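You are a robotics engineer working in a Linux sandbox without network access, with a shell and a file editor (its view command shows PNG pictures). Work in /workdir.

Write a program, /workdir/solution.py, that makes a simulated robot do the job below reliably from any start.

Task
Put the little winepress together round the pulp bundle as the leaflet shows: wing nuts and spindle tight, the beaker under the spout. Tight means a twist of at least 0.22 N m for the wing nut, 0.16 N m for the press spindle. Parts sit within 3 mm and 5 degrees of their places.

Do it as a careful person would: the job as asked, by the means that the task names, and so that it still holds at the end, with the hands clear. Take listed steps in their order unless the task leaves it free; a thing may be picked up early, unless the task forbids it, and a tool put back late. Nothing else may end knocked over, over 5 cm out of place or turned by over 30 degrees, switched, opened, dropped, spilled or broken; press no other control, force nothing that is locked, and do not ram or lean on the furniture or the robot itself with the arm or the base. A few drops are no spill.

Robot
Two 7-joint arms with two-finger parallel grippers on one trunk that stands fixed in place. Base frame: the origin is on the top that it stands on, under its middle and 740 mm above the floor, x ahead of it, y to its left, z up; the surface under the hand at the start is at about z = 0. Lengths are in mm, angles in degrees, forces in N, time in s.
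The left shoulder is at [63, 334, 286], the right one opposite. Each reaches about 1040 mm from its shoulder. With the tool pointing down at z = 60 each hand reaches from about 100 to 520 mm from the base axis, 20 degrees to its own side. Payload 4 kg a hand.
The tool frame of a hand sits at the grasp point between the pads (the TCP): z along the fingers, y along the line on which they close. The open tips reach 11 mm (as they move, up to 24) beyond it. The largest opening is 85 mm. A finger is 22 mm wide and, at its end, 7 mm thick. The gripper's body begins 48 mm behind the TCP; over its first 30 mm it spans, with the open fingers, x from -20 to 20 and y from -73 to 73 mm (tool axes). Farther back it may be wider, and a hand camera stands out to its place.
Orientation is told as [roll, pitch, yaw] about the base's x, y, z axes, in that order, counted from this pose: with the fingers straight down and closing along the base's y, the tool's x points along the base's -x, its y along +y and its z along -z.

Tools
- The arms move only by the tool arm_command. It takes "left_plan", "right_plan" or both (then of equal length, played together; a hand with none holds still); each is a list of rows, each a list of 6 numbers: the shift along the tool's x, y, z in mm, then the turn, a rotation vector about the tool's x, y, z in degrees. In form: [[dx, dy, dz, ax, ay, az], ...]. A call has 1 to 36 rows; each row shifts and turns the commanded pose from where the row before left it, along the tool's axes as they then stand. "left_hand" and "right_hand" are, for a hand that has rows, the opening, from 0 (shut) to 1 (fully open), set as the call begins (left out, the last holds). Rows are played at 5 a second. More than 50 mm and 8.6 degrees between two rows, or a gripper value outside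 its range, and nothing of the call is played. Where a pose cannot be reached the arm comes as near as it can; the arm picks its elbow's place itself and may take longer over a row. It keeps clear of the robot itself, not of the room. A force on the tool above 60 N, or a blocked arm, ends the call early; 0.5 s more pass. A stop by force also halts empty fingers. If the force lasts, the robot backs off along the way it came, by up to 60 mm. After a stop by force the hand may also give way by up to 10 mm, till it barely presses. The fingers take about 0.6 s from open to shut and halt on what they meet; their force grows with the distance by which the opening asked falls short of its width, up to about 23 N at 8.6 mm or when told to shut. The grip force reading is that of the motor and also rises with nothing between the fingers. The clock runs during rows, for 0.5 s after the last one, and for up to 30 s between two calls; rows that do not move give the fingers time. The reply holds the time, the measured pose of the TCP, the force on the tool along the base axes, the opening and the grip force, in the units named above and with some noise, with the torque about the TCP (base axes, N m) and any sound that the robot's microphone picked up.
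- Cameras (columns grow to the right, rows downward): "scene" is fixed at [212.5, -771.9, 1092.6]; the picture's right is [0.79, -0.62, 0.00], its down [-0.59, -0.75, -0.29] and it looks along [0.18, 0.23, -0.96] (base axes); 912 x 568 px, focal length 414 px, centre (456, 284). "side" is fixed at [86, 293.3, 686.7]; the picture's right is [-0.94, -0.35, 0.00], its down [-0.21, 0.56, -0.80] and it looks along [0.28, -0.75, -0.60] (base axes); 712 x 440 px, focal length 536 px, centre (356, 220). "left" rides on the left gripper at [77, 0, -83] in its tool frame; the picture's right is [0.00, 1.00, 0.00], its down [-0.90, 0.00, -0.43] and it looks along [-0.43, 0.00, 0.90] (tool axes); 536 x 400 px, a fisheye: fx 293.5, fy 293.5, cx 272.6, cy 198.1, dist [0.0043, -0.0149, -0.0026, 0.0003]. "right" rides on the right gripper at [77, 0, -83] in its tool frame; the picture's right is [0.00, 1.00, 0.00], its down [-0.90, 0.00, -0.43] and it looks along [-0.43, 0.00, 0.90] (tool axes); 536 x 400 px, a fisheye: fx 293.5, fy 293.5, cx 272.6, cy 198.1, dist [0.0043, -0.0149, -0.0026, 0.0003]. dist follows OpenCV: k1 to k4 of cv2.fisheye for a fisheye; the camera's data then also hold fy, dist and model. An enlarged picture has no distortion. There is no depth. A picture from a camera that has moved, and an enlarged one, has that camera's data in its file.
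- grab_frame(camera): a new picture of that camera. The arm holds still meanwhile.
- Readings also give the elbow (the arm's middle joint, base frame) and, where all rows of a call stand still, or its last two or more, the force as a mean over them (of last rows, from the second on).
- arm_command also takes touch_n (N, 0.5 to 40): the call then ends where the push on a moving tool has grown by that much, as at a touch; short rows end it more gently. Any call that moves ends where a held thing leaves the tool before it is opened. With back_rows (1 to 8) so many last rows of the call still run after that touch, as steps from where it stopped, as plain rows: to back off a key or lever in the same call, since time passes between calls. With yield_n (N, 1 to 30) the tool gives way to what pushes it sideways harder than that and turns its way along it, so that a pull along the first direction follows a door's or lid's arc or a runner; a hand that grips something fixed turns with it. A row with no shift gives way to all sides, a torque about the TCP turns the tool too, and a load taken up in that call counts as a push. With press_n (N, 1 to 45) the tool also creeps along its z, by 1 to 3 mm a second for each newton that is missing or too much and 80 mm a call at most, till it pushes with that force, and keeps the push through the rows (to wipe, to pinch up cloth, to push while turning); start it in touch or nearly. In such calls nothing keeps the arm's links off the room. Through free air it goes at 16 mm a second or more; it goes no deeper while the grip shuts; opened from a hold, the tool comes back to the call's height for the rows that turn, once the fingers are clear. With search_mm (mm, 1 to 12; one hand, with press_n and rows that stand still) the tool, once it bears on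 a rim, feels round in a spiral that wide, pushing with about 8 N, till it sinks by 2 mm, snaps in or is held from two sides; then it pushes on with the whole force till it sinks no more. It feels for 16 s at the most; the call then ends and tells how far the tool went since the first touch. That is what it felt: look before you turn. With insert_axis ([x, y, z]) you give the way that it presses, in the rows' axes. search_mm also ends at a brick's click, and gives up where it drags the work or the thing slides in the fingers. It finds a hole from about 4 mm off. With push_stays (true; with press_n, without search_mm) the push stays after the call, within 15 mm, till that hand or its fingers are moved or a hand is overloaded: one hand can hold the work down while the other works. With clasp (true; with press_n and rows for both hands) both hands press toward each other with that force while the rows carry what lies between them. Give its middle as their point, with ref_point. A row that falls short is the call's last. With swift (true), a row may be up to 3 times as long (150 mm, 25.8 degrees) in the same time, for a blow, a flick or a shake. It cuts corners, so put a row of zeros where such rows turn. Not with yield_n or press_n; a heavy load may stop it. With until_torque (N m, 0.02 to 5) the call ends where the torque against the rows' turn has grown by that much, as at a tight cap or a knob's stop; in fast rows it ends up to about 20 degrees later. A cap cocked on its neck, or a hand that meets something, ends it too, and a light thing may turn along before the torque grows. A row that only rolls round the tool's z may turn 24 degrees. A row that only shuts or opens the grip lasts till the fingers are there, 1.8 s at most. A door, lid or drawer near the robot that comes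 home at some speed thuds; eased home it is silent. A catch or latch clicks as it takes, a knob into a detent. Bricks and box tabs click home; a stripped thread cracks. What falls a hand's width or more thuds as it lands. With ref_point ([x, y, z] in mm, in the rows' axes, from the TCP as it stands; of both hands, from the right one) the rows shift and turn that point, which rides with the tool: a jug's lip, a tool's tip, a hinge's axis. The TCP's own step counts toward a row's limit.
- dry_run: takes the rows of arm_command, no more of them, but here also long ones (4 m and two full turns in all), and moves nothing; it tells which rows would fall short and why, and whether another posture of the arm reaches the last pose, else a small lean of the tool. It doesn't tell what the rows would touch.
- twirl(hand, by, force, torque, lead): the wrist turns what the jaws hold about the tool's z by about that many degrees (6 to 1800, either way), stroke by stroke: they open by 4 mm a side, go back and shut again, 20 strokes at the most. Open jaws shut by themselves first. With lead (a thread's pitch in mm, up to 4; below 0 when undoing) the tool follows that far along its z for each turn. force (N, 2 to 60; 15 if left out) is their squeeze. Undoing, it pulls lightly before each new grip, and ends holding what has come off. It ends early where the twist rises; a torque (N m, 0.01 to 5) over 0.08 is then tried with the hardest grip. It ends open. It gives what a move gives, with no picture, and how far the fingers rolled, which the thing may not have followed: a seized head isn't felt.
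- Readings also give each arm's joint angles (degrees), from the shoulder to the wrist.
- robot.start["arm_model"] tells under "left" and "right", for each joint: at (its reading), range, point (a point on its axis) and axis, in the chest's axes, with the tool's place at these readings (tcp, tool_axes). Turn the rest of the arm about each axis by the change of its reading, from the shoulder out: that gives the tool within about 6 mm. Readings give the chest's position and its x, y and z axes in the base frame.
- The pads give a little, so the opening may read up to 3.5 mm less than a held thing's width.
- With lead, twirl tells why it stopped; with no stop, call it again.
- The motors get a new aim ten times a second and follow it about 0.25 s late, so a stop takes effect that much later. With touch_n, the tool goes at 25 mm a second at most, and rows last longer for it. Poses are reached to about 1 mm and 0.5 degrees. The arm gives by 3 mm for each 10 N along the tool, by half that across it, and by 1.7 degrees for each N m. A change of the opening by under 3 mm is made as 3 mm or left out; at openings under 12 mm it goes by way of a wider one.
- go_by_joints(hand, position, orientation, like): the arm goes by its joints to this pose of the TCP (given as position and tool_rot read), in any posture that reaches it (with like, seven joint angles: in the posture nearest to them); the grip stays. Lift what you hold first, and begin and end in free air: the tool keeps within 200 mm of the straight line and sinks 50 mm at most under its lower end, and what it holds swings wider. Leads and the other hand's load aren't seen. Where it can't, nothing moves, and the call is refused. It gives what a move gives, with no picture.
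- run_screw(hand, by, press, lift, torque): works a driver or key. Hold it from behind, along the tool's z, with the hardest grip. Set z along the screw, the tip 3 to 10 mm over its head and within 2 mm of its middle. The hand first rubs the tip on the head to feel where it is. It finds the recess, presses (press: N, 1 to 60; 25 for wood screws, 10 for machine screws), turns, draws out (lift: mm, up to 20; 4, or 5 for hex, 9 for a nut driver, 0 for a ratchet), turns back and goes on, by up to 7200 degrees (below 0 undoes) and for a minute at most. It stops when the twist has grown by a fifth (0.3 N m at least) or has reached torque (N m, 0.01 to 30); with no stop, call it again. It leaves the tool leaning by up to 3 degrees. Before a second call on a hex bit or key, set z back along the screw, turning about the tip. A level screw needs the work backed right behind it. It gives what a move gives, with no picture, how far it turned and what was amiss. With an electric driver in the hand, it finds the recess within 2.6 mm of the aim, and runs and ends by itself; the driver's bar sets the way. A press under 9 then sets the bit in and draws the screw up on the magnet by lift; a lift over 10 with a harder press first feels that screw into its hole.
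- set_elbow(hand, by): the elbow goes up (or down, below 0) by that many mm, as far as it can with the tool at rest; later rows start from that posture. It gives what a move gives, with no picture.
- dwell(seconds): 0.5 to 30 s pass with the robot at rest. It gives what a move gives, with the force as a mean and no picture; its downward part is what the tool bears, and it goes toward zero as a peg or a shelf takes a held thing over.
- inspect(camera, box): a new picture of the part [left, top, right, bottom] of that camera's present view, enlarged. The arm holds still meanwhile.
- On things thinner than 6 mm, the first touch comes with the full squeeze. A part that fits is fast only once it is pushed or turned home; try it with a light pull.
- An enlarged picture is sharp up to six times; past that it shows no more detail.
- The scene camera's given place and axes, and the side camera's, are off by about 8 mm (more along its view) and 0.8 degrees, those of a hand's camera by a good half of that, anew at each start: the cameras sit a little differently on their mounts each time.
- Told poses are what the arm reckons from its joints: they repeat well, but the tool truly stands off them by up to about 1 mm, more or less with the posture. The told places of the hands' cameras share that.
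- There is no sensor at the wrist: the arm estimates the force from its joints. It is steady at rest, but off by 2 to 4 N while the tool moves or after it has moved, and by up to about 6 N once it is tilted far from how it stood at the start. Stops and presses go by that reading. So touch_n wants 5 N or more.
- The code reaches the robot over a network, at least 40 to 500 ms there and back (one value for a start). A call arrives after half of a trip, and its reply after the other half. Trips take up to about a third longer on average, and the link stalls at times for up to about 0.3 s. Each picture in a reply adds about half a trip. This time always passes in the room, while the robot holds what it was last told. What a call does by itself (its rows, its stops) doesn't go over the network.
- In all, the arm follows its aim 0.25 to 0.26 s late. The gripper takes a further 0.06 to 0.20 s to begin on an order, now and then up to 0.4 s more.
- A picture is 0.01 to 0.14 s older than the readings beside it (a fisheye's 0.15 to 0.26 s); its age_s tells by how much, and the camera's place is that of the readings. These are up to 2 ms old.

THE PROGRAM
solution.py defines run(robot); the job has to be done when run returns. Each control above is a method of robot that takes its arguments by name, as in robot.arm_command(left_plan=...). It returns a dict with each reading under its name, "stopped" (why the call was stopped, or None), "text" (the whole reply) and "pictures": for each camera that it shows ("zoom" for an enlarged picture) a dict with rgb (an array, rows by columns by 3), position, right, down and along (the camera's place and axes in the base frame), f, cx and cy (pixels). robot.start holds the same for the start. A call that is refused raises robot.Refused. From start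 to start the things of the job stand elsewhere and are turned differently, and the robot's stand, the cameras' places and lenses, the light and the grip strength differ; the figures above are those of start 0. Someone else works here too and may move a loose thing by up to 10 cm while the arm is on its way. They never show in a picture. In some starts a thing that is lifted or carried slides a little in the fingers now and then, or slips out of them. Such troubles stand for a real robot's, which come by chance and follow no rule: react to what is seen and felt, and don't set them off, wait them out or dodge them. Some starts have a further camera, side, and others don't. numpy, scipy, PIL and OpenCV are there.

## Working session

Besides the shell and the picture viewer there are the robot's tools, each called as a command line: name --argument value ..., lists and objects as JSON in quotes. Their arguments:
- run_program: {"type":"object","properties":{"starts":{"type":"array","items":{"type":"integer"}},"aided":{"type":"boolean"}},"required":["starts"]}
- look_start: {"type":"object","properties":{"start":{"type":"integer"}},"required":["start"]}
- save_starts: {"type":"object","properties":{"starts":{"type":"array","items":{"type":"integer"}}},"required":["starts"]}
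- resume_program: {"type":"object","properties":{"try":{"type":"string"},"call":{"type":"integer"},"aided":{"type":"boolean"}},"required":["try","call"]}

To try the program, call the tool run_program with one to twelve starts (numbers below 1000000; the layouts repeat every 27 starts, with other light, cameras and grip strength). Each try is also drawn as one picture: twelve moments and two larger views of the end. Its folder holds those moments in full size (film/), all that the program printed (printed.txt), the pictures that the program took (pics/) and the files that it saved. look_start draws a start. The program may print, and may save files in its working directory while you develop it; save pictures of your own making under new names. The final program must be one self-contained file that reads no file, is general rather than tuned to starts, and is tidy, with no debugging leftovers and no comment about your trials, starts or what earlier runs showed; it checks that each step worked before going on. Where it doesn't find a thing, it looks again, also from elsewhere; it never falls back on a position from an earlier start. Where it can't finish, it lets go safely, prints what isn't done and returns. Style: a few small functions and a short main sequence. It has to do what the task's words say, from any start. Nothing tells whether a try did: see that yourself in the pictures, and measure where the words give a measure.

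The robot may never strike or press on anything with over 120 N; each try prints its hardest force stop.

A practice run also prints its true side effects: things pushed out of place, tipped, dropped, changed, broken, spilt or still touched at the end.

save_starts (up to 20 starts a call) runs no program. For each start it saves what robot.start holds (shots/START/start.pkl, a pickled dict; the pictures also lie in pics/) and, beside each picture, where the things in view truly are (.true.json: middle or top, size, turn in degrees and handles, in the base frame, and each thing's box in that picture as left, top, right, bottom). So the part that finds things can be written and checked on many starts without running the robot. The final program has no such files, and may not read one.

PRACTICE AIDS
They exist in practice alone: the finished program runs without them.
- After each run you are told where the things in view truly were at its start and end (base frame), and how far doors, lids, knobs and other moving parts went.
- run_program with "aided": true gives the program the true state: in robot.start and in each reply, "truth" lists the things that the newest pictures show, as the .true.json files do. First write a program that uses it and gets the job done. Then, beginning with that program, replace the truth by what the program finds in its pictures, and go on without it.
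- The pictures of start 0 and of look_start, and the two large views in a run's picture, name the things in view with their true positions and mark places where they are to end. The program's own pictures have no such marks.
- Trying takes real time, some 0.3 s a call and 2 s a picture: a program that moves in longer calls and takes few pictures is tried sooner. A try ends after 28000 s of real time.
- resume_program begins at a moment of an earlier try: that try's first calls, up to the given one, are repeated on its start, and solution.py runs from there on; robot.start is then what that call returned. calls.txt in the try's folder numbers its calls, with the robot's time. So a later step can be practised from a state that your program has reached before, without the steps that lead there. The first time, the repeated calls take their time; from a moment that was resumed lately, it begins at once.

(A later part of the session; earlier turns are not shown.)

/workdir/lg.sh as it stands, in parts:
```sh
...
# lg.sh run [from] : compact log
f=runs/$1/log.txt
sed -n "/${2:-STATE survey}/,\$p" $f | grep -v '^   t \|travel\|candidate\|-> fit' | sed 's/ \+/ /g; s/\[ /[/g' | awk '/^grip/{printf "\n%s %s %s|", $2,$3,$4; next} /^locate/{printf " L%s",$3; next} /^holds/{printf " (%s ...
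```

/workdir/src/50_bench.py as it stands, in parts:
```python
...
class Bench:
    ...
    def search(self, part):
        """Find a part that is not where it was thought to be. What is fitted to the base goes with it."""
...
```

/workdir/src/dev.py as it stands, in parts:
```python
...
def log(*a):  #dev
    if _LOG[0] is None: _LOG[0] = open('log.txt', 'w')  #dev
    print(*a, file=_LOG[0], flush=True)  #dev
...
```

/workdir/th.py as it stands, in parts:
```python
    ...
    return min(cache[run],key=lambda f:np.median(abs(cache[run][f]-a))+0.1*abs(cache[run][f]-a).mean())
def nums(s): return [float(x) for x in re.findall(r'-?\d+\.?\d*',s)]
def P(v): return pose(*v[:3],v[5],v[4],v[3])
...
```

run_program --starts '[39,40,41,42,43,44,45,46,47,48,49,50]'

```text
start 39: the program ran to its end; ended at 1351 s after 627 calls; force stops 0; side effects: none; picture: runs/026_start39/film.png
truly, at the start (base frame, mm): winepress base middle [333.0, -469.0, 101.0], turned -88.0 degrees; oak stave middle [186.0, -156.0, 52.0], turned -91.0 degrees; oak stave middle [185.0, -208.0, 52.0], turned -91.0 degrees; oak stave middle [184.0, -260.0, 52.0], turned -91.0 degrees; oak stave middle [234.0, -157.0, 52.0], turned -91.0 degrees; oak stave middle [233.0, -209.0, 52.0], turned -91.0 degrees; oak stave middle [232.0, -261.0, 52.0], turned -91.0 degrees; oak stave middle [282.0, -157.0, 52.0], turned -91.0 degrees; oak stave middle [281.0, -209.0, 52.0], turned -91.0 degrees; oak stave middle [280.0, -261.0, 52.0], turned -91.0 degrees; tied pulp bundle middle [115.0, -568.0, 28.0], turned -178.0 degrees; steel hoop middle [411.0, -192.0, 10.0], turned -111.0 degrees; wooden follower middle [198.0, -890.0, 22.0], turned 139.0 degrees; crossbeam middle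 [501.0, -791.0, 9.0], turned -115.0 degrees; juice beaker middle [382.0, -736.0, 19.0], turned 77.0 degrees; wing nut middle [579.0, -447.0, 10.0], turned -136.0 degrees
truly, at the end (base frame, mm): winepress base middle [333.0, -470.0, 101.0], turned -88.0 degrees; oak stave middle [332.0, -520.0, 105.0], turned 152.0 degrees; oak stave middle [368.0, -410.0, 105.0], turned 172.0 degrees; oak stave middle [372.0, -528.0, 105.0], turned -168.0 degrees; oak stave middle [404.0, -429.0, 105.0], turned 132.0 degrees; oak stave middle [329.0, -420.0, 105.0], turned -148.0 degrees; oak stave middle [406.0, -506.0, 105.0], turned -128.0 degrees; oak stave middle [306.0, -491.0, 105.0], turned -68.0 degrees; oak stave middle [420.0, -467.0, 105.0], turned -88.0 degrees; oak stave middle [305.0, -452.0, 105.0], turned -108.0 degrees; tied pulp bundle middle [360.0, -470.0, 106.0], turned -131.0 degrees; steel hoop middle [365.0, -469.0, 146.0], turned -149.0 degrees; wooden follower middle [363.0, -470.0, 136.0], turned -174.0 degrees; crossbeam middle [360.0, -469.0, 181.0], turned -88.0 degrees; juice beaker middle [244.0, -475.0, 23.0], turned 69.0 degrees; wing nut middle [355.0, -344.0, 201.0], turned 117.0 degrees
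The winepress is together.

start 40: the program ran to its end; ended at 1458 s after 595 calls; force stops 0; side effects: none; picture: runs/026_start40/film.png
truly, at the start (base frame, mm): winepress base middle [412.0, -395.0, 101.0], turned -90.0 degrees; oak stave middle [153.0, -142.0, 52.0], turned -93.0 degrees; oak stave middle [150.0, -194.0, 52.0], turned -93.0 degrees; oak stave middle [147.0, -246.0, 52.0], turned -93.0 degrees; oak stave middle [201.0, -145.0, 52.0], turned -93.0 degrees; oak stave middle [198.0, -197.0, 52.0], turned -93.0 degrees; oak stave middle [195.0, -249.0, 52.0], turned -93.0 degrees; oak stave middle [249.0, -148.0, 52.0], turned -93.0 degrees; oak stave middle [246.0, -200.0, 52.0], turned -93.0 degrees; oak stave middle [243.0, -252.0, 52.0], turned -93.0 degrees; tied pulp bundle middle [134.0, -632.0, 32.0], turned 38.0 degrees; steel hoop middle [387.0, -106.0, 10.0], turned -104.0 degrees; wooden follower middle [225.0, -828.0, 22.0], turned -78.0 degrees; crossbeam middle [433.0, -744.0, 9.0], turned -90.0 degrees; juice beaker middle [180.0, -401.0, 19.0], turned -148.0 degrees; wing nut middle [137.0, -535.0, 10.0], turned 179.0 degrees
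truly, at the end (base frame, mm): winepress base middle [412.0, -395.0, 101.0], turned -90.0 degrees; oak stave middle [485.0, -433.0, 105.0], turned 50.0 degrees; oak stave middle [485.0, -357.0, 105.0], turned -50.0 degrees; oak stave middle [384.0, -415.0, 105.0], turned -70.0 degrees; oak stave middle [449.0, -336.0, 105.0], turned 170.0 degrees; oak stave middle [410.0, -343.0, 105.0], turned -150.0 degrees; oak stave middle [384.0, -374.0, 105.0], turned 70.0 degrees; oak stave middle [499.0, -394.0, 105.0], turned 90.0 degrees; oak stave middle [450.0, -453.0, 105.0], turned -171.0 degrees; oak stave middle [410.0, -446.0, 105.0], turned 150.0 degrees; tied pulp bundle middle [439.0, -396.0, 106.0], turned 115.0 degrees; steel hoop middle [441.0, -394.0, 146.0], turned -150.0 degrees; wooden follower middle [440.0, -395.0, 136.0], turned -18.0 degrees; crossbeam middle [440.0, -396.0, 181.0], turned -90.0 degrees; juice beaker middle [323.0, -395.0, 23.0], turned 118.0 degrees; wing nut middle [440.0, -520.0, 201.0], turned 167.0 degrees
The winepress is together.

start 41: the program ran to its end; ended at 960 s after 556 calls; force stops 1, the hardest at 63 N; side effects: none; picture: runs/026_start41/film.png
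truly, at the start (base frame, mm): winepress base middle [225.0, -89.0, 101.0], turned -170.0 degrees; oak stave middle [188.0, 248.0, 52.0], turned -97.0 degrees; oak stave middle [182.0, 196.0, 52.0], turned -97.0 degrees; oak stave middle [175.0, 145.0, 52.0], turned -97.0 degrees; oak stave middle [236.0, 242.0, 52.0], turned -97.0 degrees; oak stave middle [229.0, 191.0, 52.0], turned -97.0 degrees; oak stave middle [223.0, 139.0, 52.0], turned -97.0 degrees; oak stave middle [283.0, 236.0, 52.0], turned -97.0 degrees; oak stave middle [277.0, 185.0, 52.0], turned -97.0 degrees; oak stave middle [271.0, 133.0, 52.0], turned -97.0 degrees; tied pulp bundle middle [306.0, -355.0, 34.0], turned -94.0 degrees; steel hoop middle [423.0, 239.0, 10.0], turned 70.0 degrees; wooden follower middle [266.0, -515.0, 22.0], turned -85.0 degrees; crossbeam middle [607.0, -298.0, 9.0], turned 0.0 degrees; juice beaker middle [127.0, -503.0, 19.0], turned 59.0 degrees; wing nut middle [484.0, -63.0, 10.0], turned -4.0 degrees
truly, at the end (base frame, mm): winepress base middle [384.0, -104.0, 101.0], turned -169.0 degrees; oak stave middle [361.0, -182.0, 105.0], turned 151.0 degrees; oak stave middle [358.0, -80.0, 105.0], turned -149.0 degrees; oak stave middle [334.0, -112.0, 105.0], turned -109.0 degrees; oak stave middle [335.0, -152.0, 105.0], turned -69.0 degrees; oak stave middle [434.0, -92.0, 105.0], turned -48.0 degrees; oak stave middle [436.0, -168.0, 105.0], turned -129.0 degrees; oak stave middle [451.0, -129.0, 105.0], turned -89.0 degrees; oak stave middle [398.0, -72.0, 105.0], turned 170.0 degrees; oak stave middle [400.0, -189.0, 105.0], turned -169.0 degrees; tied pulp bundle middle [395.0, -131.0, 106.0], turned -10.0 degrees; steel hoop middle [393.0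, -129.0, 146.0], turned 70.0 degrees; wooden follower middle [394.0, -130.0, 136.0], turned 0.0 degrees; crossbeam middle [392.0, -130.0, 168.0], turned 133.0 degrees; juice beaker middle [127.0, -503.0, 19.0], turned 59.0 degrees; wing nut middle [530.0, -57.0, 9.0], turned 41.0 degrees
Stopped: the nut lies where it cannot be gripped. Not done: wing nuts, tightening the wing nuts, spindle, tightening the spindle, beaker

start 42: the program ran to its end; ended at 1071 s after 504 calls; force stops 0; side effects: none; picture: runs/026_start42/film.png
truly, at the start (base frame, mm): winepress base middle [385.0, -522.0, 101.0], turned -89.0 degrees; oak stave middle [223.0, -169.0, 52.0], turned -102.0 degrees; oak stave middle [212.0, -220.0, 52.0], turned -102.0 degrees; oak stave middle [202.0, -271.0, 52.0], turned -102.0 degrees; oak stave middle [270.0, -179.0, 52.0], turned -102.0 degrees; oak stave middle [259.0, -230.0, 52.0], turned -102.0 degrees; oak stave middle [249.0, -281.0, 52.0], turned -102.0 degrees; oak stave middle [317.0, -189.0, 52.0], turned -102.0 degrees; oak stave middle [306.0, -240.0, 52.0], turned -102.0 degrees; oak stave middle [296.0, -291.0, 52.0], turned -102.0 degrees; tied pulp bundle middle [330.0, -746.0, 32.0], turned -63.0 degrees; steel hoop middle [454.0, -256.0, 10.0], turned 14.0 degrees; wooden follower middle [226.0, -910.0, 22.0], turned 61.0 degrees; crossbeam middle [436.0, -840.0, 9.0], turned -87.0 degrees; juice beaker middle [169.0, -425.0, 19.0], turned -151.0 degrees; wing nut middle [525.0, -752.0, 10.0], turned -41.0 degrees
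truly, at the end (base frame, mm): winepress base middle [386.0, -523.0, 101.0], turned -89.0 degrees; oak stave middle [384.0, -574.0, 105.0], turned 150.0 degrees; oak stave middle [423.0, -464.0, 105.0], turned 171.0 degrees; oak stave middle [424.0, -581.0, 105.0], turned -169.0 degrees; oak stave middle [458.0, -484.0, 105.0], turned 131.0 degrees; oak stave middle [383.0, -471.0, 105.0], turned -149.0 degrees; oak stave middle [459.0, -560.0, 105.0], turned -130.0 degrees; oak stave middle [358.0, -543.0, 105.0], turned -69.0 degrees; oak stave middle [473.0, -522.0, 105.0], turned -89.0 degrees; oak stave middle [357.0, -502.0, 105.0], turned -110.0 degrees; tied pulp bundle middle [413.0, -523.0, 106.0], turned -49.0 degrees; steel hoop middle [413.0, -523.0, 146.0], turned -30.0 degrees; wooden follower middle [413.0, -524.0, 136.0], turned 106.0 degrees; crossbeam middle [413.0, -523.0, 181.0], turned -89.0 degrees; juice beaker middle [297.0, -524.0, 23.0], turned 88.0 degrees; wing nut middle [412.0, -397.0, 201.0], turned -46.0 degrees
The winepress is together.

start 43: the program ran to its end; ended at 1278 s after 600 calls; force stops 0; side effects: none; picture: runs/026_start43/film.png
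truly, at the start (base frame, mm): winepress base middle [354.0, -290.0, 101.0], turned -89.0 degrees; oak stave middle [130.0, 1.0, 52.0], turned -77.0 degrees; oak stave middle [141.0, -49.0, 52.0], turned -77.0 degrees; oak stave middle [153.0, -100.0, 52.0], turned -77.0 degrees; oak stave middle [176.0, 12.0, 52.0], turned -77.0 degrees; oak stave middle [188.0, -39.0, 52.0], turned -77.0 degrees; oak stave middle [200.0, -89.0, 52.0], turned -77.0 degrees; oak stave middle [223.0, 23.0, 52.0], turned -77.0 degrees; oak stave middle [235.0, -28.0, 52.0], turned -77.0 degrees; oak stave middle [247.0, -78.0, 52.0], turned -77.0 degrees; tied pulp bundle middle [203.0, -590.0, 31.0], turned 10.0 degrees; steel hoop middle [450.0, 75.0, 10.0], turned 6.0 degrees; wooden follower middle [200.0, -750.0, 22.0], turned -38.0 degrees; crossbeam middle [445.0, -625.0, 9.0], turned -90.0 degrees; juice beaker middle [163.0, -344.0, 19.0], turned -151.0 degrees; wing nut middle [510.0, -546.0, 10.0], turned -124.0 degrees
truly, at the end (base frame, mm): winepress base middle [356.0, -290.0, 101.0], turned -89.0 degrees; oak stave middle [329.0, -310.0, 105.0], turned -69.0 degrees; oak stave middle [353.0, -239.0, 105.0], turned -149.0 degrees; oak stave middle [429.0, -326.0, 105.0], turned -129.0 degrees; oak stave middle [394.0, -348.0, 105.0], turned -169.0 degrees; oak stave middle [355.0, -341.0, 105.0], turned 151.0 degrees; oak stave middle [328.0, -270.0, 105.0], turned -109.0 degrees; oak stave middle [392.0, -231.0, 105.0], turned 171.0 degrees; oak stave middle [428.0, -250.0, 105.0], turned -49.0 degrees; oak stave middle [443.0, -288.0, 105.0], turned -89.0 degrees; tied pulp bundle middle [383.0, -288.0, 106.0], turned 71.0 degrees; steel hoop middle [387.0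, -290.0, 146.0], turned -39.0 degrees; wooden follower middle [384.0, -290.0, 136.0], turned 38.0 degrees; crossbeam middle [383.0, -290.0, 181.0], turned -89.0 degrees; juice beaker middle [268.0, -291.0, 23.0], turned -35.0 degrees; wing nut middle [380.0, -164.0, 201.0], turned 16.0 degrees
The winepress is together.

start 44: the program ran to its end; ended at 950 s after 555 calls; force stops 0; side effects: none; picture: runs/026_start44/film.png
truly, at the start (base frame, mm): winepress base middle [345.0, -449.0, 101.0], turned -94.0 degrees; oak stave middle [132.0, -148.0, 52.0], turned -77.0 degrees; oak stave middle [144.0, -199.0, 52.0], turned -77.0 degrees; oak stave middle [155.0, -250.0, 52.0], turned -77.0 degrees; oak stave middle [179.0, -138.0, 52.0], turned -77.0 degrees; oak stave middle [190.0, -188.0, 52.0], turned -77.0 degrees; oak stave middle [202.0, -239.0, 52.0], turned -77.0 degrees; oak stave middle [225.0, -127.0, 52.0], turned -77.0 degrees; oak stave middle [237.0, -177.0, 52.0], turned -77.0 degrees; oak stave middle [249.0, -228.0, 52.0], turned -77.0 degrees; tied pulp bundle middle [96.0, -503.0, 28.0], turned 131.0 degrees; steel hoop middle [404.0, -149.0, 10.0], turned -97.0 degrees; wooden follower middle [42.0, -675.0, 22.0], turned -123.0 degrees; crossbeam middle [598.0, -715.0, 9.0], turned 99.0 degrees; juice beaker middle [121.0, -871.0, 19.0], turned 160.0 degrees; wing nut middle [493.0, -677.0, 10.0], turned 116.0 degrees
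truly, at the end (base frame, mm): winepress base middle [345.0, -449.0, 101.0], turned -94.0 degrees; oak stave middle [338.0, -500.0, 105.0], turned 146.0 degrees; oak stave middle [431.0, -455.0, 105.0], turned 86.0 degrees; oak stave middle [378.0, -510.0, 105.0], turned -174.0 degrees; oak stave middle [314.0, -467.0, 105.0], turned 106.0 degrees; oak stave middle [346.0, -397.0, 105.0], turned -154.0 degrees; oak stave middle [317.0, -427.0, 105.0], turned 65.0 degrees; oak stave middle [387.0, -393.0, 105.0], turned -14.0 degrees; oak stave middle [420.0, -417.0, 105.0], turned -55.0 degrees; oak stave middle [414.0, -493.0, 105.0], turned -135.0 degrees; tied pulp bundle middle [370.0, -451.0, 106.0], turned -172.0 degrees; steel hoop middle [372.0, -451.0, 146.0], turned -146.0 degrees; wooden follower middle [371.0, -452.0, 136.0], turned -52.0 degrees; crossbeam middle [372.0, -450.0, 181.0], turned 86.0 degrees; juice beaker middle [121.0, -871.0, 19.0], turned 160.0 degrees; wing nut middle [376.0, -331.0, 208.0], turned -143.0 degrees
Stopped: the nut is not to be seen. Not done: wing nuts, tightening the wing nuts, spindle, tightening the spindle, beaker

start 45: the program ran to its end; ended at 1144 s after 555 calls; force stops 0; side effects: none; picture: runs/026_start45/film.png
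truly, at the start (base frame, mm): winepress base middle [375.0, -521.0, 101.0], turned -100.0 degrees; oak stave middle [168.0, -197.0, 52.0], turned -89.0 degrees; oak stave middle [169.0, -249.0, 52.0], turned -89.0 degrees; oak stave middle [170.0, -301.0, 52.0], turned -89.0 degrees; oak stave middle [216.0, -196.0, 52.0], turned -89.0 degrees; oak stave middle [217.0, -248.0, 52.0], turned -89.0 degrees; oak stave middle [218.0, -300.0, 52.0], turned -89.0 degrees; oak stave middle [264.0, -195.0, 52.0], turned -89.0 degrees; oak stave middle [265.0, -247.0, 52.0], turned -89.0 degrees; oak stave middle [266.0, -299.0, 52.0], turned -89.0 degrees; tied pulp bundle middle [249.0, -762.0, 34.0], turned -91.0 degrees; steel hoop middle [439.0, -237.0, 10.0], turned -169.0 degrees; wooden follower middle [85.0, -860.0, 22.0], turned -107.0 degrees; crossbeam middle [515.0, -728.0, 9.0], turned -5.0 degrees; juice beaker middle [140.0, -465.0, 19.0], turned 129.0 degrees; wing nut middle [165.0, -563.0, 10.0], turned -47.0 degrees
truly, at the end (base frame, mm): winepress base middle [376.0, -522.0, 101.0], turned -101.0 degrees; oak stave middle [424.0, -472.0, 105.0], turned 159.0 degrees; oak stave middle [402.0, -587.0, 105.0], turned 179.0 degrees; oak stave middle [463.0, -538.0, 105.0], turned -101.0 degrees; oak stave middle [383.0, -472.0, 105.0], turned -160.0 degrees; oak stave middle [440.0, -573.0, 105.0], turned -141.0 degrees; oak stave middle [353.0, -497.0, 105.0], turned 59.0 degrees; oak stave middle [455.0, -498.0, 105.0], turned -61.0 degrees; oak stave middle [365.0, -571.0, 105.0], turned 139.0 degrees; oak stave middle [346.0, -537.0, 105.0], turned -81.0 degrees; tied pulp bundle middle [403.0, -528.0, 106.0], turned -57.0 degrees; steel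 hoop middle [407.0, -528.0, 146.0], turned 149.0 degrees; wooden follower middle [404.0, -528.0, 136.0], turned -42.0 degrees; crossbeam middle [403.0, -526.0, 181.0], turned 79.0 degrees; juice beaker middle [286.0, -508.0, 23.0], turned 10.0 degrees; wing nut middle [426.0, -404.0, 201.0], turned 152.0 degrees
Stopped: the beaker lies where it cannot be gripped. Not done: beaker

start 46: the program ran to its end; ended at 1067 s after 491 calls; force stops 0; side effects: none; picture: runs/026_start46/film.png
truly, at the start (base frame, mm): winepress base middle [366.0, -515.0, 101.0], turned -89.0 degrees; oak stave middle [192.0, -171.0, 52.0], turned -108.0 degrees; oak stave middle [177.0, -220.0, 52.0], turned -108.0 degrees; oak stave middle [161.0, -270.0, 52.0], turned -108.0 degrees; oak stave middle [238.0, -185.0, 52.0], turned -108.0 degrees; oak stave middle [223.0, -235.0, 52.0], turned -108.0 degrees; oak stave middle [207.0, -284.0, 52.0], turned -108.0 degrees; oak stave middle [284.0, -200.0, 52.0], turned -108.0 degrees; oak stave middle [268.0, -249.0, 52.0], turned -108.0 degrees; oak stave middle [253.0, -299.0, 52.0], turned -108.0 degrees; tied pulp bundle middle [111.0, -526.0, 28.0], turned -140.0 degrees; steel hoop middle [438.0, -201.0, 10.0], turned -11.0 degrees; wooden follower middle [256.0, -902.0, 22.0], turned -91.0 degrees; crossbeam middle [440.0, -836.0, 9.0], turned -92.0 degrees; juice beaker middle [173.0, -663.0, 19.0], turned 96.0 degrees; wing nut middle [96.0, -843.0, 10.0], turned 19.0 degrees
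truly, at the end (base frame, mm): winepress base middle [366.0, -514.0, 101.0], turned -90.0 degrees; oak stave middle [363.0, -566.0, 105.0], turned 150.0 degrees; oak stave middle [403.0, -456.0, 105.0], turned 170.0 degrees; oak stave middle [404.0, -573.0, 105.0], turned -170.0 degrees; oak stave middle [337.0, -535.0, 105.0], turned 110.0 degrees; oak stave middle [363.0, -462.0, 105.0], turned -150.0 degrees; oak stave middle [438.0, -476.0, 105.0], turned 130.0 degrees; oak stave middle [452.0, -514.0, 105.0], turned -90.0 degrees; oak stave middle [337.0, -494.0, 105.0], turned -110.0 degrees; oak stave middle [439.0, -552.0, 105.0], turned -130.0 degrees; tied pulp bundle middle [392.0, -514.0, 106.0], turned -96.0 degrees; steel hoop middle [393.0, -515.0, 146.0], turned -56.0 degrees; wooden follower middle [393.0, -514.0, 136.0], turned -46.0 degrees; crossbeam middle [393.0, -515.0, 181.0], turned -90.0 degrees; juice beaker middle [278.0, -514.0, 23.0], turned 95.0 degrees; wing nut middle [392.0, -389.0, 201.0], turned 156.0 degrees
The winepress is together.

start 47: the program ran to its end; ended at 1147 s after 563 calls; force stops 0; side effects: none; picture: runs/026_start47/film.png
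truly, at the start (base frame, mm): winepress base middle [376.0, -526.0, 101.0], turned -84.0 degrees; oak stave middle [166.0, -178.0, 52.0], turned -65.0 degrees; oak stave middle [188.0, -226.0, 52.0], turned -65.0 degrees; oak stave middle [210.0, -273.0, 52.0], turned -65.0 degrees; oak stave middle [210.0, -158.0, 52.0], turned -65.0 degrees; oak stave middle [232.0, -206.0, 52.0], turned -65.0 degrees; oak stave middle [253.0, -253.0, 52.0], turned -65.0 degrees; oak stave middle [254.0, -138.0, 52.0], turned -65.0 degrees; oak stave middle [275.0, -186.0, 52.0], turned -65.0 degrees; oak stave middle [297.0, -233.0, 52.0], turned -65.0 degrees; tied pulp bundle middle [303.0, -768.0, 33.0], turned 42.0 degrees; steel hoop middle [446.0, -210.0, 10.0], turned -161.0 degrees; wooden follower middle [169.0, -922.0, 22.0], turned -2.0 degrees; crossbeam middle [548.0, -736.0, 9.0], turned -6.0 degrees; juice beaker middle [124.0, -444.0, 19.0], turned -143.0 degrees; wing nut middle [526.0, -929.0, 10.0], turned 5.0 degrees
truly, at the end (base frame, mm): winepress base middle [377.0, -526.0, 101.0], turned -84.0 degrees; oak stave middle [408.0, -464.0, 105.0], turned 176.0 degrees; oak stave middle [420.0, -581.0, 105.0], turned -164.0 degrees; oak stave middle [346.0, -509.0, 105.0], turned -104.0 degrees; oak stave middle [368.0, -475.0, 105.0], turned -144.0 degrees; oak stave middle [453.0, -557.0, 105.0], turned -124.0 degrees; oak stave middle [463.0, -518.0, 105.0], turned -83.0 degrees; oak stave middle [379.0, -578.0, 105.0], turned -24.0 degrees; oak stave middle [445.0, -481.0, 105.0], turned -45.0 degrees; oak stave middle [350.0, -550.0, 105.0], turned -64.0 degrees; tied pulp bundle middle [405.0, -524.0, 106.0], turned 79.0 degrees; steel hoop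 middle [404.0, -524.0, 146.0], turned 158.0 degrees; wooden follower middle [405.0, -526.0, 136.0], turned 51.0 degrees; crossbeam middle [403.0, -524.0, 181.0], turned -84.0 degrees; juice beaker middle [288.0, -536.0, 23.0], turned 118.0 degrees; wing nut middle [417.0, -648.0, 201.0], turned -59.0 degrees
The winepress is together.

start 48: the program ran to its end; ended at 1118 s after 514 calls; force stops 0; side effects: none; picture: runs/026_start48/film.png
truly, at the start (base frame, mm): winepress base middle [344.0, -498.0, 101.0], turned -88.0 degrees; oak stave middle [169.0, -196.0, 52.0], turned -75.0 degrees; oak stave middle [182.0, -246.0, 52.0], turned -75.0 degrees; oak stave middle [196.0, -297.0, 52.0], turned -75.0 degrees; oak stave middle [215.0, -184.0, 52.0], turned -75.0 degrees; oak stave middle [228.0, -234.0, 52.0], turned -75.0 degrees; oak stave middle [242.0, -284.0, 52.0], turned -75.0 degrees; oak stave middle [261.0, -171.0, 52.0], turned -75.0 degrees; oak stave middle [275.0, -221.0, 52.0], turned -75.0 degrees; oak stave middle [288.0, -271.0, 52.0], turned -75.0 degrees; tied pulp bundle middle [104.0, -758.0, 28.0], turned -165.0 degrees; steel hoop middle [454.0, -253.0, 10.0], turned 11.0 degrees; wooden follower middle [135.0, -929.0, 22.0], turned 73.0 degrees; crossbeam middle [452.0, -835.0, 9.0], turned -83.0 degrees; juice beaker middle [114.0, -444.0, 19.0], turned 67.0 degrees; wing nut middle [160.0, -642.0, 10.0], turned 104.0 degrees
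truly, at the end (base frame, mm): winepress base middle [345.0, -498.0, 101.0], turned -88.0 degrees; oak stave middle [381.0, -438.0, 105.0], turned 172.0 degrees; oak stave middle [385.0, -555.0, 105.0], turned -168.0 degrees; oak stave middle [316.0, -479.0, 105.0], turned -109.0 degrees; oak stave middle [341.0, -447.0, 105.0], turned -148.0 degrees; oak stave middle [420.0, -533.0, 105.0], turned -128.0 degrees; oak stave middle [432.0, -494.0, 105.0], turned -88.0 degrees; oak stave middle [417.0, -457.0, 105.0], turned -48.0 degrees; oak stave middle [318.0, -519.0, 105.0], turned -68.0 degrees; oak stave middle [345.0, -549.0, 105.0], turned 152.0 degrees; tied pulp bundle middle [373.0, -497.0, 106.0], turned -125.0 degrees; steel hoop middle [374.0, -498.0, 146.0], turned -28.0 degrees; wooden follower middle [374.0, -498.0, 136.0], turned 135.0 degrees; crossbeam middle [373.0, -496.0, 181.0], turned -88.0 degrees; juice beaker middle [27.0, -474.0, 19.0], turned 67.0 degrees; wing nut middle [368.0, -372.0, 201.0], turned 139.0 degrees
Stopped: the beaker lies where it cannot be gripped. Not done: beaker

start 49: the program ran to its end; ended at 1324 s after 640 calls; force stops 0; side effects: none; picture: runs/026_start49/film.png
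truly, at the start (base frame, mm): winepress base middle [307.0, -520.0, 101.0], turned -92.0 degrees; oak stave middle [149.0, -178.0, 52.0], turned -94.0 degrees; oak stave middle [146.0, -230.0, 52.0], turned -94.0 degrees; oak stave middle [143.0, -282.0, 52.0], turned -94.0 degrees; oak stave middle [197.0, -181.0, 52.0], turned -94.0 degrees; oak stave middle [194.0, -233.0, 52.0], turned -94.0 degrees; oak stave middle [191.0, -285.0, 52.0], turned -94.0 degrees; oak stave middle [245.0, -184.0, 52.0], turned -94.0 degrees; oak stave middle [242.0, -236.0, 52.0], turned -94.0 degrees; oak stave middle [238.0, -288.0, 52.0], turned -94.0 degrees; tied pulp bundle middle [238.0, -748.0, 34.0], turned -77.0 degrees; steel hoop middle [393.0, -227.0, 10.0], turned -74.0 degrees; wooden follower middle [220.0, -910.0, 22.0], turned 52.0 degrees; crossbeam middle [463.0, -829.0, 9.0], turned -94.0 degrees; juice beaker middle [551.0, -634.0, 19.0], turned 18.0 degrees; wing nut middle [97.0, -645.0, 10.0], turned -2.0 degrees
truly, at the end (base frame, mm): winepress base middle [307.0, -520.0, 101.0], turned -92.0 degrees; oak stave middle [303.0, -572.0, 105.0], turned 147.0 degrees; oak stave middle [343.0, -580.0, 105.0], turned -173.0 degrees; oak stave middle [347.0, -463.0, 105.0], turned 168.0 degrees; oak stave middle [307.0, -468.0, 105.0], turned -153.0 degrees; oak stave middle [381.0, -485.0, 105.0], turned 127.0 degrees; oak stave middle [379.0, -561.0, 105.0], turned -132.0 degrees; oak stave middle [277.0, -539.0, 105.0], turned 108.0 degrees; oak stave middle [279.0, -498.0, 105.0], turned -112.0 degrees; oak stave middle [394.0, -523.0, 105.0], turned -92.0 degrees; tied pulp bundle middle [335.0, -521.0, 106.0], turned -64.0 degrees; steel hoop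 middle [335.0, -521.0, 146.0], turned -123.0 degrees; wooden follower middle [335.0, -521.0, 136.0], turned 94.0 degrees; crossbeam middle [335.0, -522.0, 181.0], turned -92.0 degrees; juice beaker middle [218.0, -516.0, 23.0], turned -60.0 degrees; wing nut middle [339.0, -396.0, 201.0], turned -15.0 degrees
The winepress is together.

start 50: the program ran to its end; ended at 541 s after 290 calls; force stops 0; side effects: none; picture: runs/026_start50/film.png
truly, at the start (base frame, mm): winepress base middle [342.0, -486.0, 101.0], turned -91.0 degrees; oak stave middle [192.0, -192.0, 52.0], turned -83.0 degrees; oak stave middle [199.0, -243.0, 52.0], turned -83.0 degrees; oak stave middle [205.0, -295.0, 52.0], turned -83.0 degrees; oak stave middle [240.0, -185.0, 52.0], turned -83.0 degrees; oak stave middle [246.0, -237.0, 52.0], turned -83.0 degrees; oak stave middle [253.0, -288.0, 52.0], turned -83.0 degrees; oak stave middle [287.0, -179.0, 52.0], turned -83.0 degrees; oak stave middle [294.0, -231.0, 52.0], turned -83.0 degrees; oak stave middle [301.0, -282.0, 52.0], turned -83.0 degrees; tied pulp bundle middle [117.0, -679.0, 28.0], turned 148.0 degrees; steel hoop middle [420.0, -175.0, 10.0], turned -1.0 degrees; wooden follower middle [226.0, -909.0, 22.0], turned -120.0 degrees; crossbeam middle [467.0, -819.0, 9.0], turned -95.0 degrees; juice beaker middle [133.0, -519.0, 19.0], turned -9.0 degrees; wing nut middle [568.0, -678.0, 10.0], turned -103.0 degrees
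truly, at the end (base frame, mm): winepress base middle [342.0, -486.0, 101.0], turned -91.0 degrees; oak stave middle [379.0, -428.0, 105.0], turned 170.0 degrees; oak stave middle [414.0, -525.0, 105.0], turned -131.0 degrees; oak stave middle [379.0, -545.0, 105.0], turned -171.0 degrees; oak stave middle [314.0, -465.0, 105.0], turned -111.0 degrees; oak stave middle [339.0, -434.0, 105.0], turned -150.0 degrees; oak stave middle [428.0, -487.0, 105.0], turned -91.0 degrees; oak stave middle [415.0, -449.0, 105.0], turned -51.0 degrees; oak stave middle [313.0, -506.0, 105.0], turned -71.0 degrees; oak stave middle [339.0, -537.0, 105.0], turned 149.0 degrees; tied pulp bundle middle [370.0, -486.0, 106.0], turned -169.0 degrees; steel hoop middle [368.0, -486.0, 146.0], turned -47.0 degrees; wooden follower middle [369.0, -489.0, 136.0], turned -76.0 degrees; crossbeam middle [368.0, -486.0, 181.0], turned -91.0 degrees; juice beaker middle [133.0, -519.0, 19.0], turned -9.0 degrees; wing nut middle [568.0, -678.0, 10.0], turned -103.0 degrees
Stopped: the arm has no way there. Not done: wing nuts, tightening the wing nuts, spindle, tightening the spindle, beaker
```

```bash
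cd /workdir && cat > an.py <<'E'
# an.py runprefix [starts]: anomalies only
import sys,re,glob
def nums(s): return [float(x) for x in re.findall(r'-?\d+\.?\d*',s)]
for d in sorted(glob.glob(f'runs/{sys.argv[1]}_start*')):
    if sys.argv[2:] and d.split('start')[1] not in sys.argv[2:]: continue
    out=[];cur=[];odd=False;t=0;T0=0
    for l in open(d+'/log.txt'):
        l=re.sub(r'\s+',' ',l).replace('[ ','[').strip(); w=l.split(' ')
        if w[0]=='t':
            t=float(w[1])
            m=re.search(r'(sound|heard|thud|crack|click|blocked|above 60|60 N|left the tool|leaves)[^|]*',l)
            if m: cur.append('{%s}'%m[0][:50]); odd=True
        elif w[0]=='locate': cur.append('L'+w[2])
        elif w[0]=='grip' and w[2]=='stop' and (not cur or cur[-1][0]!='L'): cur.append('stop')
        elif w[0]=='hold':
            v=nums(l.split('moved')[1]); cur.append('H'+w[2])
            if max(map(abs,v))>3.5: cur.append(str(v).replace(',','')); odd=True
        elif w[0]=='press':
            v=nums(l.split('moved')[1])
            if max(map(abs,v))>2.2 or float(w[1])<.26: cur.append('P%s%s'%(w[1],[v[0],v[1],v[5]])); odd=True
        elif w[0]=='put': cur.append('put'+w[-1])
        elif w[0]=='FEEL': cur.append('FEEL('+l.split('): ')[1][:22]+')' if '): ' in l else 'FEEL()'); odd=True
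        elif w[0]=='offset': cur.append('off'+''.join(l.split(w[1])[1]))
        elif w[0] in('TROUBLE','GAVE'): cur.append('<%s@%d>'%(' '.join(w[1:])[:60],t)); odd=True
        elif w[0]=='SEARCH': cur.append('SEARCH'); odd=True
        elif w[0]=='found' and out: cur.append('found'+str([round(x) for x in nums(l)]).replace(',',''))
        elif w[0]=='stroke': 
            if cur and cur[-1].startswith('str'): cur.pop()
            cur.append('str'+w[1])
        elif w[0]=='prove':
            if cur and cur[-1].startswith('pr'): cur.pop()
            cur.append('pr'+w[1])
        elif w[0]=='STATE':
            if w[1]=='survey': out.append('')
            elif odd or w[1][:4] in ('hoop','bund'): out.append(f'{w[1]}@{t:.0f}: '+' '.join(cur)[:600])
            cur=[];odd=False
    if cur: out.append('END: '+' '.join(cur)[:700])
    print(d[5:],'\n  '.join(out))
E
python3 an.py 026
```

```text
026_start39 
  bundle0@126: L0.3 H0.31 [6.1 0.5 -0.6 -0.5 -10.8 0.5] put6.2 L0.27 off [-3.9 -2.9 0.4] 0.3 <the bundle sits badly@104> L0.25 H0.27 put0.2 L0.26 off [0.9 -0.7 1.1] 0.5
  stave1@187: L0.39 H0.54 [0.9 1.2 5.6 1.1 -0.0 0.7] put0.6 L0.48 off [0.2 -0.2 -0.1] 0.4
  stave5@308: L0.56 H0.53 [0.7 1.1 9.3 0.3 -3.5 0.3] put-4.6 L0.45 off [-1.2 -0.2 -0. ] 2.1
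  hoop0@429: L0.6 H0.49 put-6.0 L0.59 off [0.8 -0.5 -0.1] 0.2
  beam0@508: L0.72 H0.56 put28.0 FEEL() put-2.1 L0.61 off [0.4 1.3 -0.8] 0.2
  nut0@643: stop L0.38 <the fingers missed the nut@532> stop L0.02 SEARCH found[158 -642 10 94 -20 90] stop L0.4 <the fingers missed the nut@579> stop L0.06 SEARCH found[135 -630 -2 -1 1 167] L0.45 H0.42 put5.8 FEEL(it sank and bears agai) put1.0 L0.44 off [-0.2 0. 0.4] 0.9
  nut1@763: stop L0.48 H0.44 put-2.1 stop L0.4 <the fingers missed the nut@692> stop L0.15 SEARCH found[185 -913 -1 -1 0 63] L0.45 H0.39 put7.0 FEEL(it sank and bears agai) put2.2 L0.4 off [1.8 -0.6 2.1] 1.5
  tightnut1@1068: L0.42 str12 pr0.48 L0.43 P0.47[1.0, 2.6, -0.1] off [0.9 -0.6 2.8] 0.7
  beaker0@1342: L0.43 <the arm has no way there@1298> H0.37 put-2.3 L0.46 H0.4 put0.0 L0.53 off [0.2 -1.4 -0.1] 0.7
026_start40 
  bundle0@122: L0.25 H0.22 put2.1 L0.23 off [-0.6 -1. 0.9] 0.3
  stave1@191: L0.47 H0.51 [0.1 -0.0 1.2 0.1 -4.8 0.1] put0.4 L0.49 off [0.1 -0. 0.2] 0.4
  stave3@262: L0.46 H0.54 P0.32[-2.3, -0.0, -0.0] put0.9 L0.5 off [-0.2 -0.1 -0.8] 0.4
  hoop0@480: L0.5 H0.47 put-3.5 L0.49 off [1.3 1.3 0. ] 0.2
  nut0@714: stop L0.39 H0.41 put-1.7 stop L0.32 {left the tool; the commanded pose is now the measu} <the fingers missed the nut@603> stop L0.07 SEARCH found[418 -768 0 0 0 163] stop L0.39 H0.41 put-2.6 L0.48 H0.38 put6.3 FEEL(it sank and bears agai) put1.3 L0.44 off [1. 0.3 1.7] 0.5
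  nut1@790: stop L0.39 L0.36 H0.41 put1.2 L0.47 H0.38 put6.5 FEEL(it sank and bears agai) put1.6 L0.41 off [1.1 0.1 1.4] 0.7
  spindle0@1200: stop L0.31 H0.34 put-2.1 L0.3 H0.35 put0.7 L0.32 off [-1.9 -2.9 1.9] 1.5 <the spindle sits badly@1171> L0.37 H0.37 P0.33[1.3, -2.5, -0.2] put0.8 L0.39 off [0.3 -0.9 0.3] 1.5
  beaker0@1452: L0.39 {left the tool; the commanded pose is now the measu} <stopped in row 5 (right hand): the held thing left the tool;@1383> L0.03 SEARCH found[176 -429 0 0 0 0] L0.41 H0.33 put0.3 L0.47 off [-0.9 -1. 1. ] 0.7
026_start41 
  bundle0@142: L0.28 {left the tool; the commanded pose is now the measu} <the bundle has slipped out@88> L0.15 SEARCH found[308 -355 5 0 0 0] L0.28 H0.25 put0.2 L0.28 off [0.1 -1.3 0.2] 1.3
  stave6@322: L0.62 H0.54 [1.7 -0.4 5.0 -0.2 -2.0 -0.2] put1.3 L0.47 off [-0.1 0.1 0.1] 0.1
  hoop0@404: L0.57 H0.53 put-6.6 L0.58 off [1. 1. 0.2] 0.2
  beam0@864: L0.64 <stopped in row 23 (right hand): the force on the tool passed@451> H0.45 [-9.1 0.4 -10.4 2.7 40.0 -8.8] put33.8 FEEL() put16.0 H0.37 [-3.4 -1.6 -3.6 1.2 -6.6 1.4] put20.5 FEEL() put20.2 L0.34 SEARCH found[547 -288 -2 0 0 174] L0.73 H0.56 P0.1[-3.8, 8.3, -0.6] SEARCH <the base is not to be seen@623> H0.68 put-4.5 L0.68 H0.51 P0.03[-0.2, -3.7, 2.1] SEARCH <the base is not to be seen@715> H0.66 [-0.4 0.0 4.6 -0.3 -0.3 -0.1] put-4.1 L0.68 H0.52 P0.03[1.8, -3.2, 4.8] SEARCH found[391 -130 1 0 0 132] <the press does not show where it stood@776> {heard: thud } L0.07 SEARCH found[612 -288 -1 0 1
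  END: stop L0.41 H0.48 put0.6 L0.51 H0.42 P0.28[1.8, -4.8, 1.7] put-5.4 L0.18 <the nut sits badly@915> L0.16 SEARCH found[521 -51 5 89 4 46] stop <the nut lies where it cannot be gripped@932> stop <the nut lies where it cannot be gripped@932> stop <the nut lies where it cannot be gripped@932> stop <the nut lies where it cannot be gripped@932> stop <the nut lies where it cannot be gripped@932> stop <the nut lies where it cannot be gripped@932> <UP the nut lies where it cannot be gripped@932>
026_start42 
  bundle0@120: L0.3 H0.3 [6.0 0.2 2.5 1.3 -8.7 0.8] put2.6 L0.28 off [-0.2 -3. 0.1] 1.2 <the bundle sits badly@100> L0.29 H0.26 put0.3 L0.31 off [-0.7 -0.2 0.4] 1.1
  stave8@377: L0.64 H0.61 put0.7 L0.56 P0.25[-0.0, -0.3, -0.8] off [-0.5 -1.5 0.5] 1.9
  hoop0@403: L0.53 H0.52 put-6.0 L0.54 off [-0.3 0.2 0. ] 0.3
  beam0@462: L0.65 H0.56 put28.7 FEEL(it sank and bears agai) put-1.3 L0.6 off [-0.1 1.4 -1.6] 0.3
  nut0@522: stop L0.34 H0.43 put1.2 L0.45 H0.37 put6.7 FEEL(it sank and bears agai) put1.7 L0.46 off [0.8 -0.5 3.2] 1.3
  nut1@580: stop L0.4 H0.5 put0.9 L0.48 H0.37 put5.8 FEEL(it sank and bears agai) put1.2 L0.41 off [2.4 0.8 2. ] 1.4
  spindle0@893: L0.34 H0.38 P0.26[2.5, 2.1, -0.4] put1.2 L0.39 off [-1.4 0.4 1.3] 1.8
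026_start43 
  bundle0@209: L0.33 H0.3 [8.7 -0.1 1.9 1.4 -18.6 0.2] put10.2 FEEL(it sank and bears agai) put2.3 L0.2 off [4.2 -8.3 -0.2] 2.6 <the bundle sits badly@107> L0.26 H0.3 [8.7 -1.0 1.7 -0.5 -16.9 0.0] put9.8 L0.25 off [1.5 -1.5 -0.8] 0.7 <the bundle sits badly@129> L0.27 H0.28 [8.8 -1.0 1.9 -0.4 -17.6 0.2] put10.5 FEEL() put5.2 L0.25 off [3.6 1.2 -0.9] 1.1 <the bundle sits badly@168> L0.27 H0.27 put-3.3 L0.29 off [3.1 -2.4 1.6] 2.0 <the bundle sits badly@188> L0.3 H0.28 put-0.3 L0.28 off [0.4 1. 0.1] 0.6
  stave0@256: L0.59 H0.52 put15.7 FEEL() put-4.1 L0.5 off [-0.6 -0.1 0.1] 0.1
  stave6@451: L0.57 H0.54 put18.4 FEEL() put-3.3 L0.52 off [-0.3 -0.1 0.3] 0.3
  hoop0@543: L0.58 H0.48 put-2.7 L0.58 off [0.9 0.2 -0.3] 0.1
  beam0@606: L0.66 H0.58 put29.0 FEEL(it sank and bears agai) put-1.4 L0.58 off [0.4 -1. -0.5] 0.3
  tightnut1@1061: L0.46 str12 pr0.46 L0.4 P0.47[-1.0, 2.5, 0.3] off [-1. -0.3 1.9] 0.8
  beaker0@1270: L0.48 H0.42 [-3.8 -1.3 2.7 -0.5 -0.9 0.5] P0.38[3.9, 2.1, 0.1] put0.8 L0.48 off [1. -0.1 0.1] 0.8
026_start44 
  bundle0@102: L0.27 H0.28 put0.8 L0.28 off [-0.4 0. 2. ] 0.3
  stave2@203: L0.57 H0.55 [2.4 0.2 3.9 0.5 -0.0 -0.3] put1.1 L0.46 off [-0.2 -0.8 1.6] 0.6
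  stave3@235: L0.44 H0.6 P0.4[1.9, -2.7, 0.1] put0.9 L0.55 off [0.5 0. 0.3] 0.1
  stave5@295: L0.53 H0.55 [-5.5 0.7 1.4 -0.9 -1.5 -0.4] put0.2 L0.55 off [0.1 0.2 0.3] 0.2
  hoop0@419: L0.57 H0.52 put-6.6 L0.59 off [0.6 0.7 0.3] 0.1
  beam0@518: L0.7 {left the tool; the commanded pose is now the measu} <stopped in row 5 (right hand): the held thing left the tool;@462> L0.17 SEARCH found[597 -718 -2 0 0 98] L0.7 H0.59 put28.2 FEEL(it sank and bears agai) put-1.5 L0.62 off [0.9 2.5 -1.3] 0.4
  nut0@576: stop L0.32 H0.48 put3.4 L0.46 H0.39 put6.7 FEEL(it sank and bears agai) put1.9 L0.44 off [1.4 -0.3 2.8] 0.2
  END: stop L0.3 H0.44 put1.6 L0.45 {left the tool; the commanded pose is now the measu} <stopped in row 6 (right hand): the held thing left the tool;@615> L0.05 SEARCH found[492 -754 7 91 -6 -49] stop L0.39 H0.47 put2.2 L0.5 H0.43 P0.4[4.3, -0.3, 0.3] put5.8 FEEL(it sank and bears agai) put-1.2 L0.22 <the nut sits badly@711> L0.2 SEARCH <the nut is not to be seen@759> L0.2 SEARCH <the nut is not to be seen@818> L0.2 SEARCH <the nut is not to be seen@876> L0.18 SEARCH <the nut is not to be seen@936> <UP the nut is not to be seen@936>
026_start45 
  bundle0@98: L0.33 H0.34 put0.7 L0.34 off [0.5 -1.2 0.5] 1.3
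  stave6@301: L0.62 H0.61 [-3.9 0.5 4.6 0.0 2.9 -0.7] put-2.7 L0.5 off [0.1 -0.6 0.2] 0.3
  hoop0@381: L0.62 H0.59 put-6.0 L0.63 off [0.7 0.1 0.6] 0.4
  nut1@544: stop L0.44 H0.51 put0.1 L0.52 H0.4 put6.1 FEEL(it sank and bears agai) put1.7 L0.48 off [1.9 -1.8 3.1] 0.4
  END: L0.48 L0.52 L0.47 L0.53 L0.47 <the beaker does not show clearly@1051> L0.53 L0.47 L0.52 L0.5 L0.52 <the beaker does not show clearly@1066> L0.47 L0.53 L0.49 L0.53 L0.49 <the beaker does not show clearly@1081> L0.49 H0.47 put0.4 L0.46 off [-2.3 -1.7 -0.2] 0.8 <the beaker sits badly@1105> stop <the beaker lies where it cannot be gripped@1105> stop <the beaker lies where it cannot be gripped@1105> stop <the beaker lies where it cannot be gripped@1105> stop <the beaker lies where it cannot be gripped@1105> <UP the beaker lies where it cannot be gripped@1105>
026_start46 
  bundle0@101: L0.26 H0.25 put0.2 L0.26 off [-0.1 1. 0.4] 0.6
  hoop0@399: L0.51 H0.48 put-6.9 L0.53 off [-0.4 0.1 0.1] 0.1
  beam0@459: L0.58 H0.55 put28.7 FEEL(it sank and bears agai) put-1.7 L0.53 off [-0.2 -2.5 -0.6] 0.4
  nut0@523: stop L0.41 H0.45 put1.6 L0.43 H0.38 put5.7 FEEL(it sank and bears agai) put0.7 L0.44 off [0.1 0.2 1.7] 1.2
  nut1@587: stop L0.38 H0.45 put-0.1 L0.43 H0.38 put6.2 FEEL(it sank and bears agai) put1.1 L0.43 off [1.4 -0. 2.1] 0.3
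026_start47 
  bundle0@136: L0.24 H0.27 [5.8 -0.8 0.5 0.2 -8.9 -0.8] put5.1 L0.27 off [1.7 -5.8 0.7] 1.1 <the bundle sits badly@97> L0.27 H0.25 [4.0 -0.3 4.5 1.1 -7.6 0.1] put-2.2 L0.28 off [-0.1 -4.8 1.8] 1.0 <the bundle sits badly@117> L0.25 H0.23 put0.7 L0.28 off [1.2 -0.7 1.6] 1.2
  stave4@283: L0.59 H0.48 [-2.2 -1.2 4.0 -0.2 0.4 1.0] put-0.7 L0.49 off [-0.4 -0.6 0.3] 0.4
  stave8@400: L0.63 H0.46 [-1.7 -1.5 -6.4 -0.1 -0.8 -0.6] put6.1 L0.49 off [-0.3 -0.5 0.3] 0.7
  hoop0@425: L0.54 H0.44 put-6.2 L0.55 off [0.5 -0.6 0. ] 0.2
  follower0@472: L0.55 H0.49 put0.2 L0.47 off [0.3 -2.6 0.2] 0.2 <the follower sits badly@451> L0.46 H0.5 put-0.1 L0.48 off [1.3 -2. 0.2] 0.3
  beam0@502: L0.68 H0.54 put29.2 FEEL(it sank and bears agai) put-1.2 L0.61 off [-0.5 0.7 -1.4] 0.3
  nut0@590: stop L0.37 H0.4 put-1.1 stop L0.38 H0.42 put2.2 L0.45 H0.35 [-0.9 -0.0 1.4 -0.1 -0.3 -5.8] put5.9 FEEL(it sank and bears agai) put1.1 L0.41 off [1.5 1. 0.9] 1.7
  nut1@676: stop L0.39 H0.4 put-3.8 stop L0.35 H0.4 put1.7 L0.46 H0.4 put6.6 FEEL(it sank and bears agai) put1.0 L0.44 off [1.3 -0.4 2.5] 0.4
026_start48 
  bundle0@98: L0.25 H0.23 [-1.9 0.1 -0.4 0.7 1.1 -6.8] put0.2 L0.27 off [0. 0.3 0.2] 1.3
  stave8@381: L0.5 H0.48 put16.8 FEEL() put-1.0 L0.49 off [-0.1 0.2 0. ] 0.4
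  hoop0@410: L0.49 H0.47 [-6.0 -0.7 0.8 -0.1 -0.2 0.4] put-6.9 L0.53 off [1.1 -1.4 -0. ] 0.1
  beam0@468: L0.64 H0.48 put29.0 FEEL(it sank and bears agai) put-0.8 L0.59 off [0.5 2. -1.4] 0.2
  nut0@539: stop L0.29 H0.41 put1.4 L0.4 H0.38 put5.8 FEEL() put5.9 H0.38 put1.5 L0.44 off [0.5 0.5 0.5] 1.0
  spindle0@914: stop L0.3 H0.33 [-0.8 -1.0 -4.5 0.7 3.0 -0.4] put-1.3 L0.41 H0.34 put0.9 L0.39 off [0.4 1.5 -0.8] 2.3
  END: L0.39 H0.42 [11.6 -0.1 9.5 1.0 28.9 -7.9] put-5.0 L0.15 <the beaker sits badly@1084> stop <the beaker lies where it cannot be gripped@1084> stop <the beaker lies where it cannot be gripped@1084> stop <the beaker lies where it cannot be gripped@1084> stop <the beaker lies where it cannot be gripped@1084> stop <the beaker lies where it cannot be gripped@1084> stop <the beaker lies where it cannot be gripped@1084> stop <the beaker lies where it cannot be gripped@1084> <UP the beaker lies where it cannot be gripped@1084>
026_start49 
  bundle0@155: L0.26 H0.27 [2.5 0.1 3.7 -0.3 -6.8 0.2] put-2.7 L0.25 off [-0.4 -3.6 0.2] 1.2 <the bundle sits badly@97> L0.25 H0.25 [2.6 -0.1 4.1 0.0 -6.3 -0.1] put-2.8 L0.25 off [-0.1 -3.2 1.7] 1.0 <the bundle sits badly@116> L0.26 H0.27 [0.7 1.2 4.4 -0.1 -3.9 0.5] put0.7 L0.23 off [-2.2 -1.5 0.4] 1.5 <the bundle sits badly@136> L0.24 H0.23 put0.5 L0.27 off [1.3 0.4 1.5] 1.1
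  stave0@209: L0.63 H0.57 put17.5 FEEL() put14.5 H0.54 put-0.9 L0.53 off [-0.1 0.3 0.1] 0.2
  stave6@464: L0.54 H0.52 put15.8 FEEL() put13.5 H0.53 put15.6 FEEL() put13.3 <the stave does not go into its place@428> H0.43 put-3.1 L0.53 H0.5 put-0.5 L0.46 off [-0.1 -0.2 0.1] 0.3
  hoop0@572: L0.54 H0.52 put-0.5 L0.58 off [2.2 -0.5 -0. ] 0.2 <the hoop sits badly@553> L0.58 H0.52 put-5.9 L0.57 off [0.5 0. 0.1] 0.2
  beam0@631: L0.7 H0.55 put28.2 FEEL(it sank and bears agai) put-0.9 L0.6 off [0.5 -0.1 -1. ] 0.4
  nut0@687: stop L0.36 H0.47 put1.8 L0.47 H0.35 P0.35[2.3, -1.0, 0.2] put6.0 FEEL(it sank and bears agai) put1.2 L0.4 off [1.3 -0. 1.7] 0.6
  nut1@743: stop L0.4 H0.3 [1.6 1.3 -3.9 -0.1 0.0 -0.3] put2.4 L0.46 H0.35 [-2.7 1.2 2.8 0.4 -4.2 -1.8] put3.8 FEEL(it sank and bears agai) put-1.4 L0.45 off [-0.1 -0.4 2.4] 0.4
  tightnut1@1022: L0.44 str12 pr0.48 L0.4 P0.39[-0.4, 2.7, -0.1] off [-0.8 0.4 2.1] 0.7
  spindle0@1048: L0.28 H0.27 P0.34[3.5, -1.6, 0.2] put1.2 L0.38 off [-0.7 -2.3 -1.6] 2.1
  tightspindle0@1187: L0.37 str12 pr0.54 L0.46 P0.43[-2.9, 0.4, -0.2] off [1.2 -0.5 0.6] 2.2
  beaker0@1321: L0.44 <the arm has no way there@1211> H0.39 put-2.6 L0.45 <the arm has no way there@1243> H0.39 put-2.5 L0.45 <the arm has no way there@1274> H0.39 put-2.6 L0.46 H0.36 put-0.2 L0.49 off [-1. -0.5 1.4] 1.1
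026_start50 
  bundle0@121: L0.28 H0.28 [2.2 -0.0 3.8 0.1 -5.0 -0.2] put0.3 L0.29 off [-0. -6.1 0.2] 1.3 <the bundle sits badly@100> L0.28 H0.26 put0.5 L0.3 off [0.8 -0.2 0.8] 1.2
  stave1@198: L0.46 H0.5 put15.8 FEEL() put-0.6 L0.5 off [0.6 0.9 2. ] 0.1
  stave8@428: L0.61 H0.46 [4.4 0.1 -5.4 -0.2 -6.2 0.3] put24.0 FEEL() put21.2 H0.52 [-3.9 0.1 3.0 -0.3 5.9 0.4] put0.7 L0.52 P0.24[-0.0, -0.3, -0.5] off [1. 1. 0.6] 2.3
  hoop0@453: L0.55 H0.55 put-2.7 L0.58 off [-0.7 0.2 0.5] 0.2
  beam0@511: L0.7 H0.54 put29.0 FEEL(it sank and bears agai) put-1.1 L0.6 off [-0.3 1.8 -1. ] 0.5
  END: stop <the arm has no way there@519> stop <the arm has no way there@521> stop <the arm has no way there@524> stop <the arm has no way there@527> stop <the arm has no way there@529> stop <the arm has no way there@532> stop <the arm has no way there@535> stop <the arm has no way there@538> <UP the arm has no way there@538>
```

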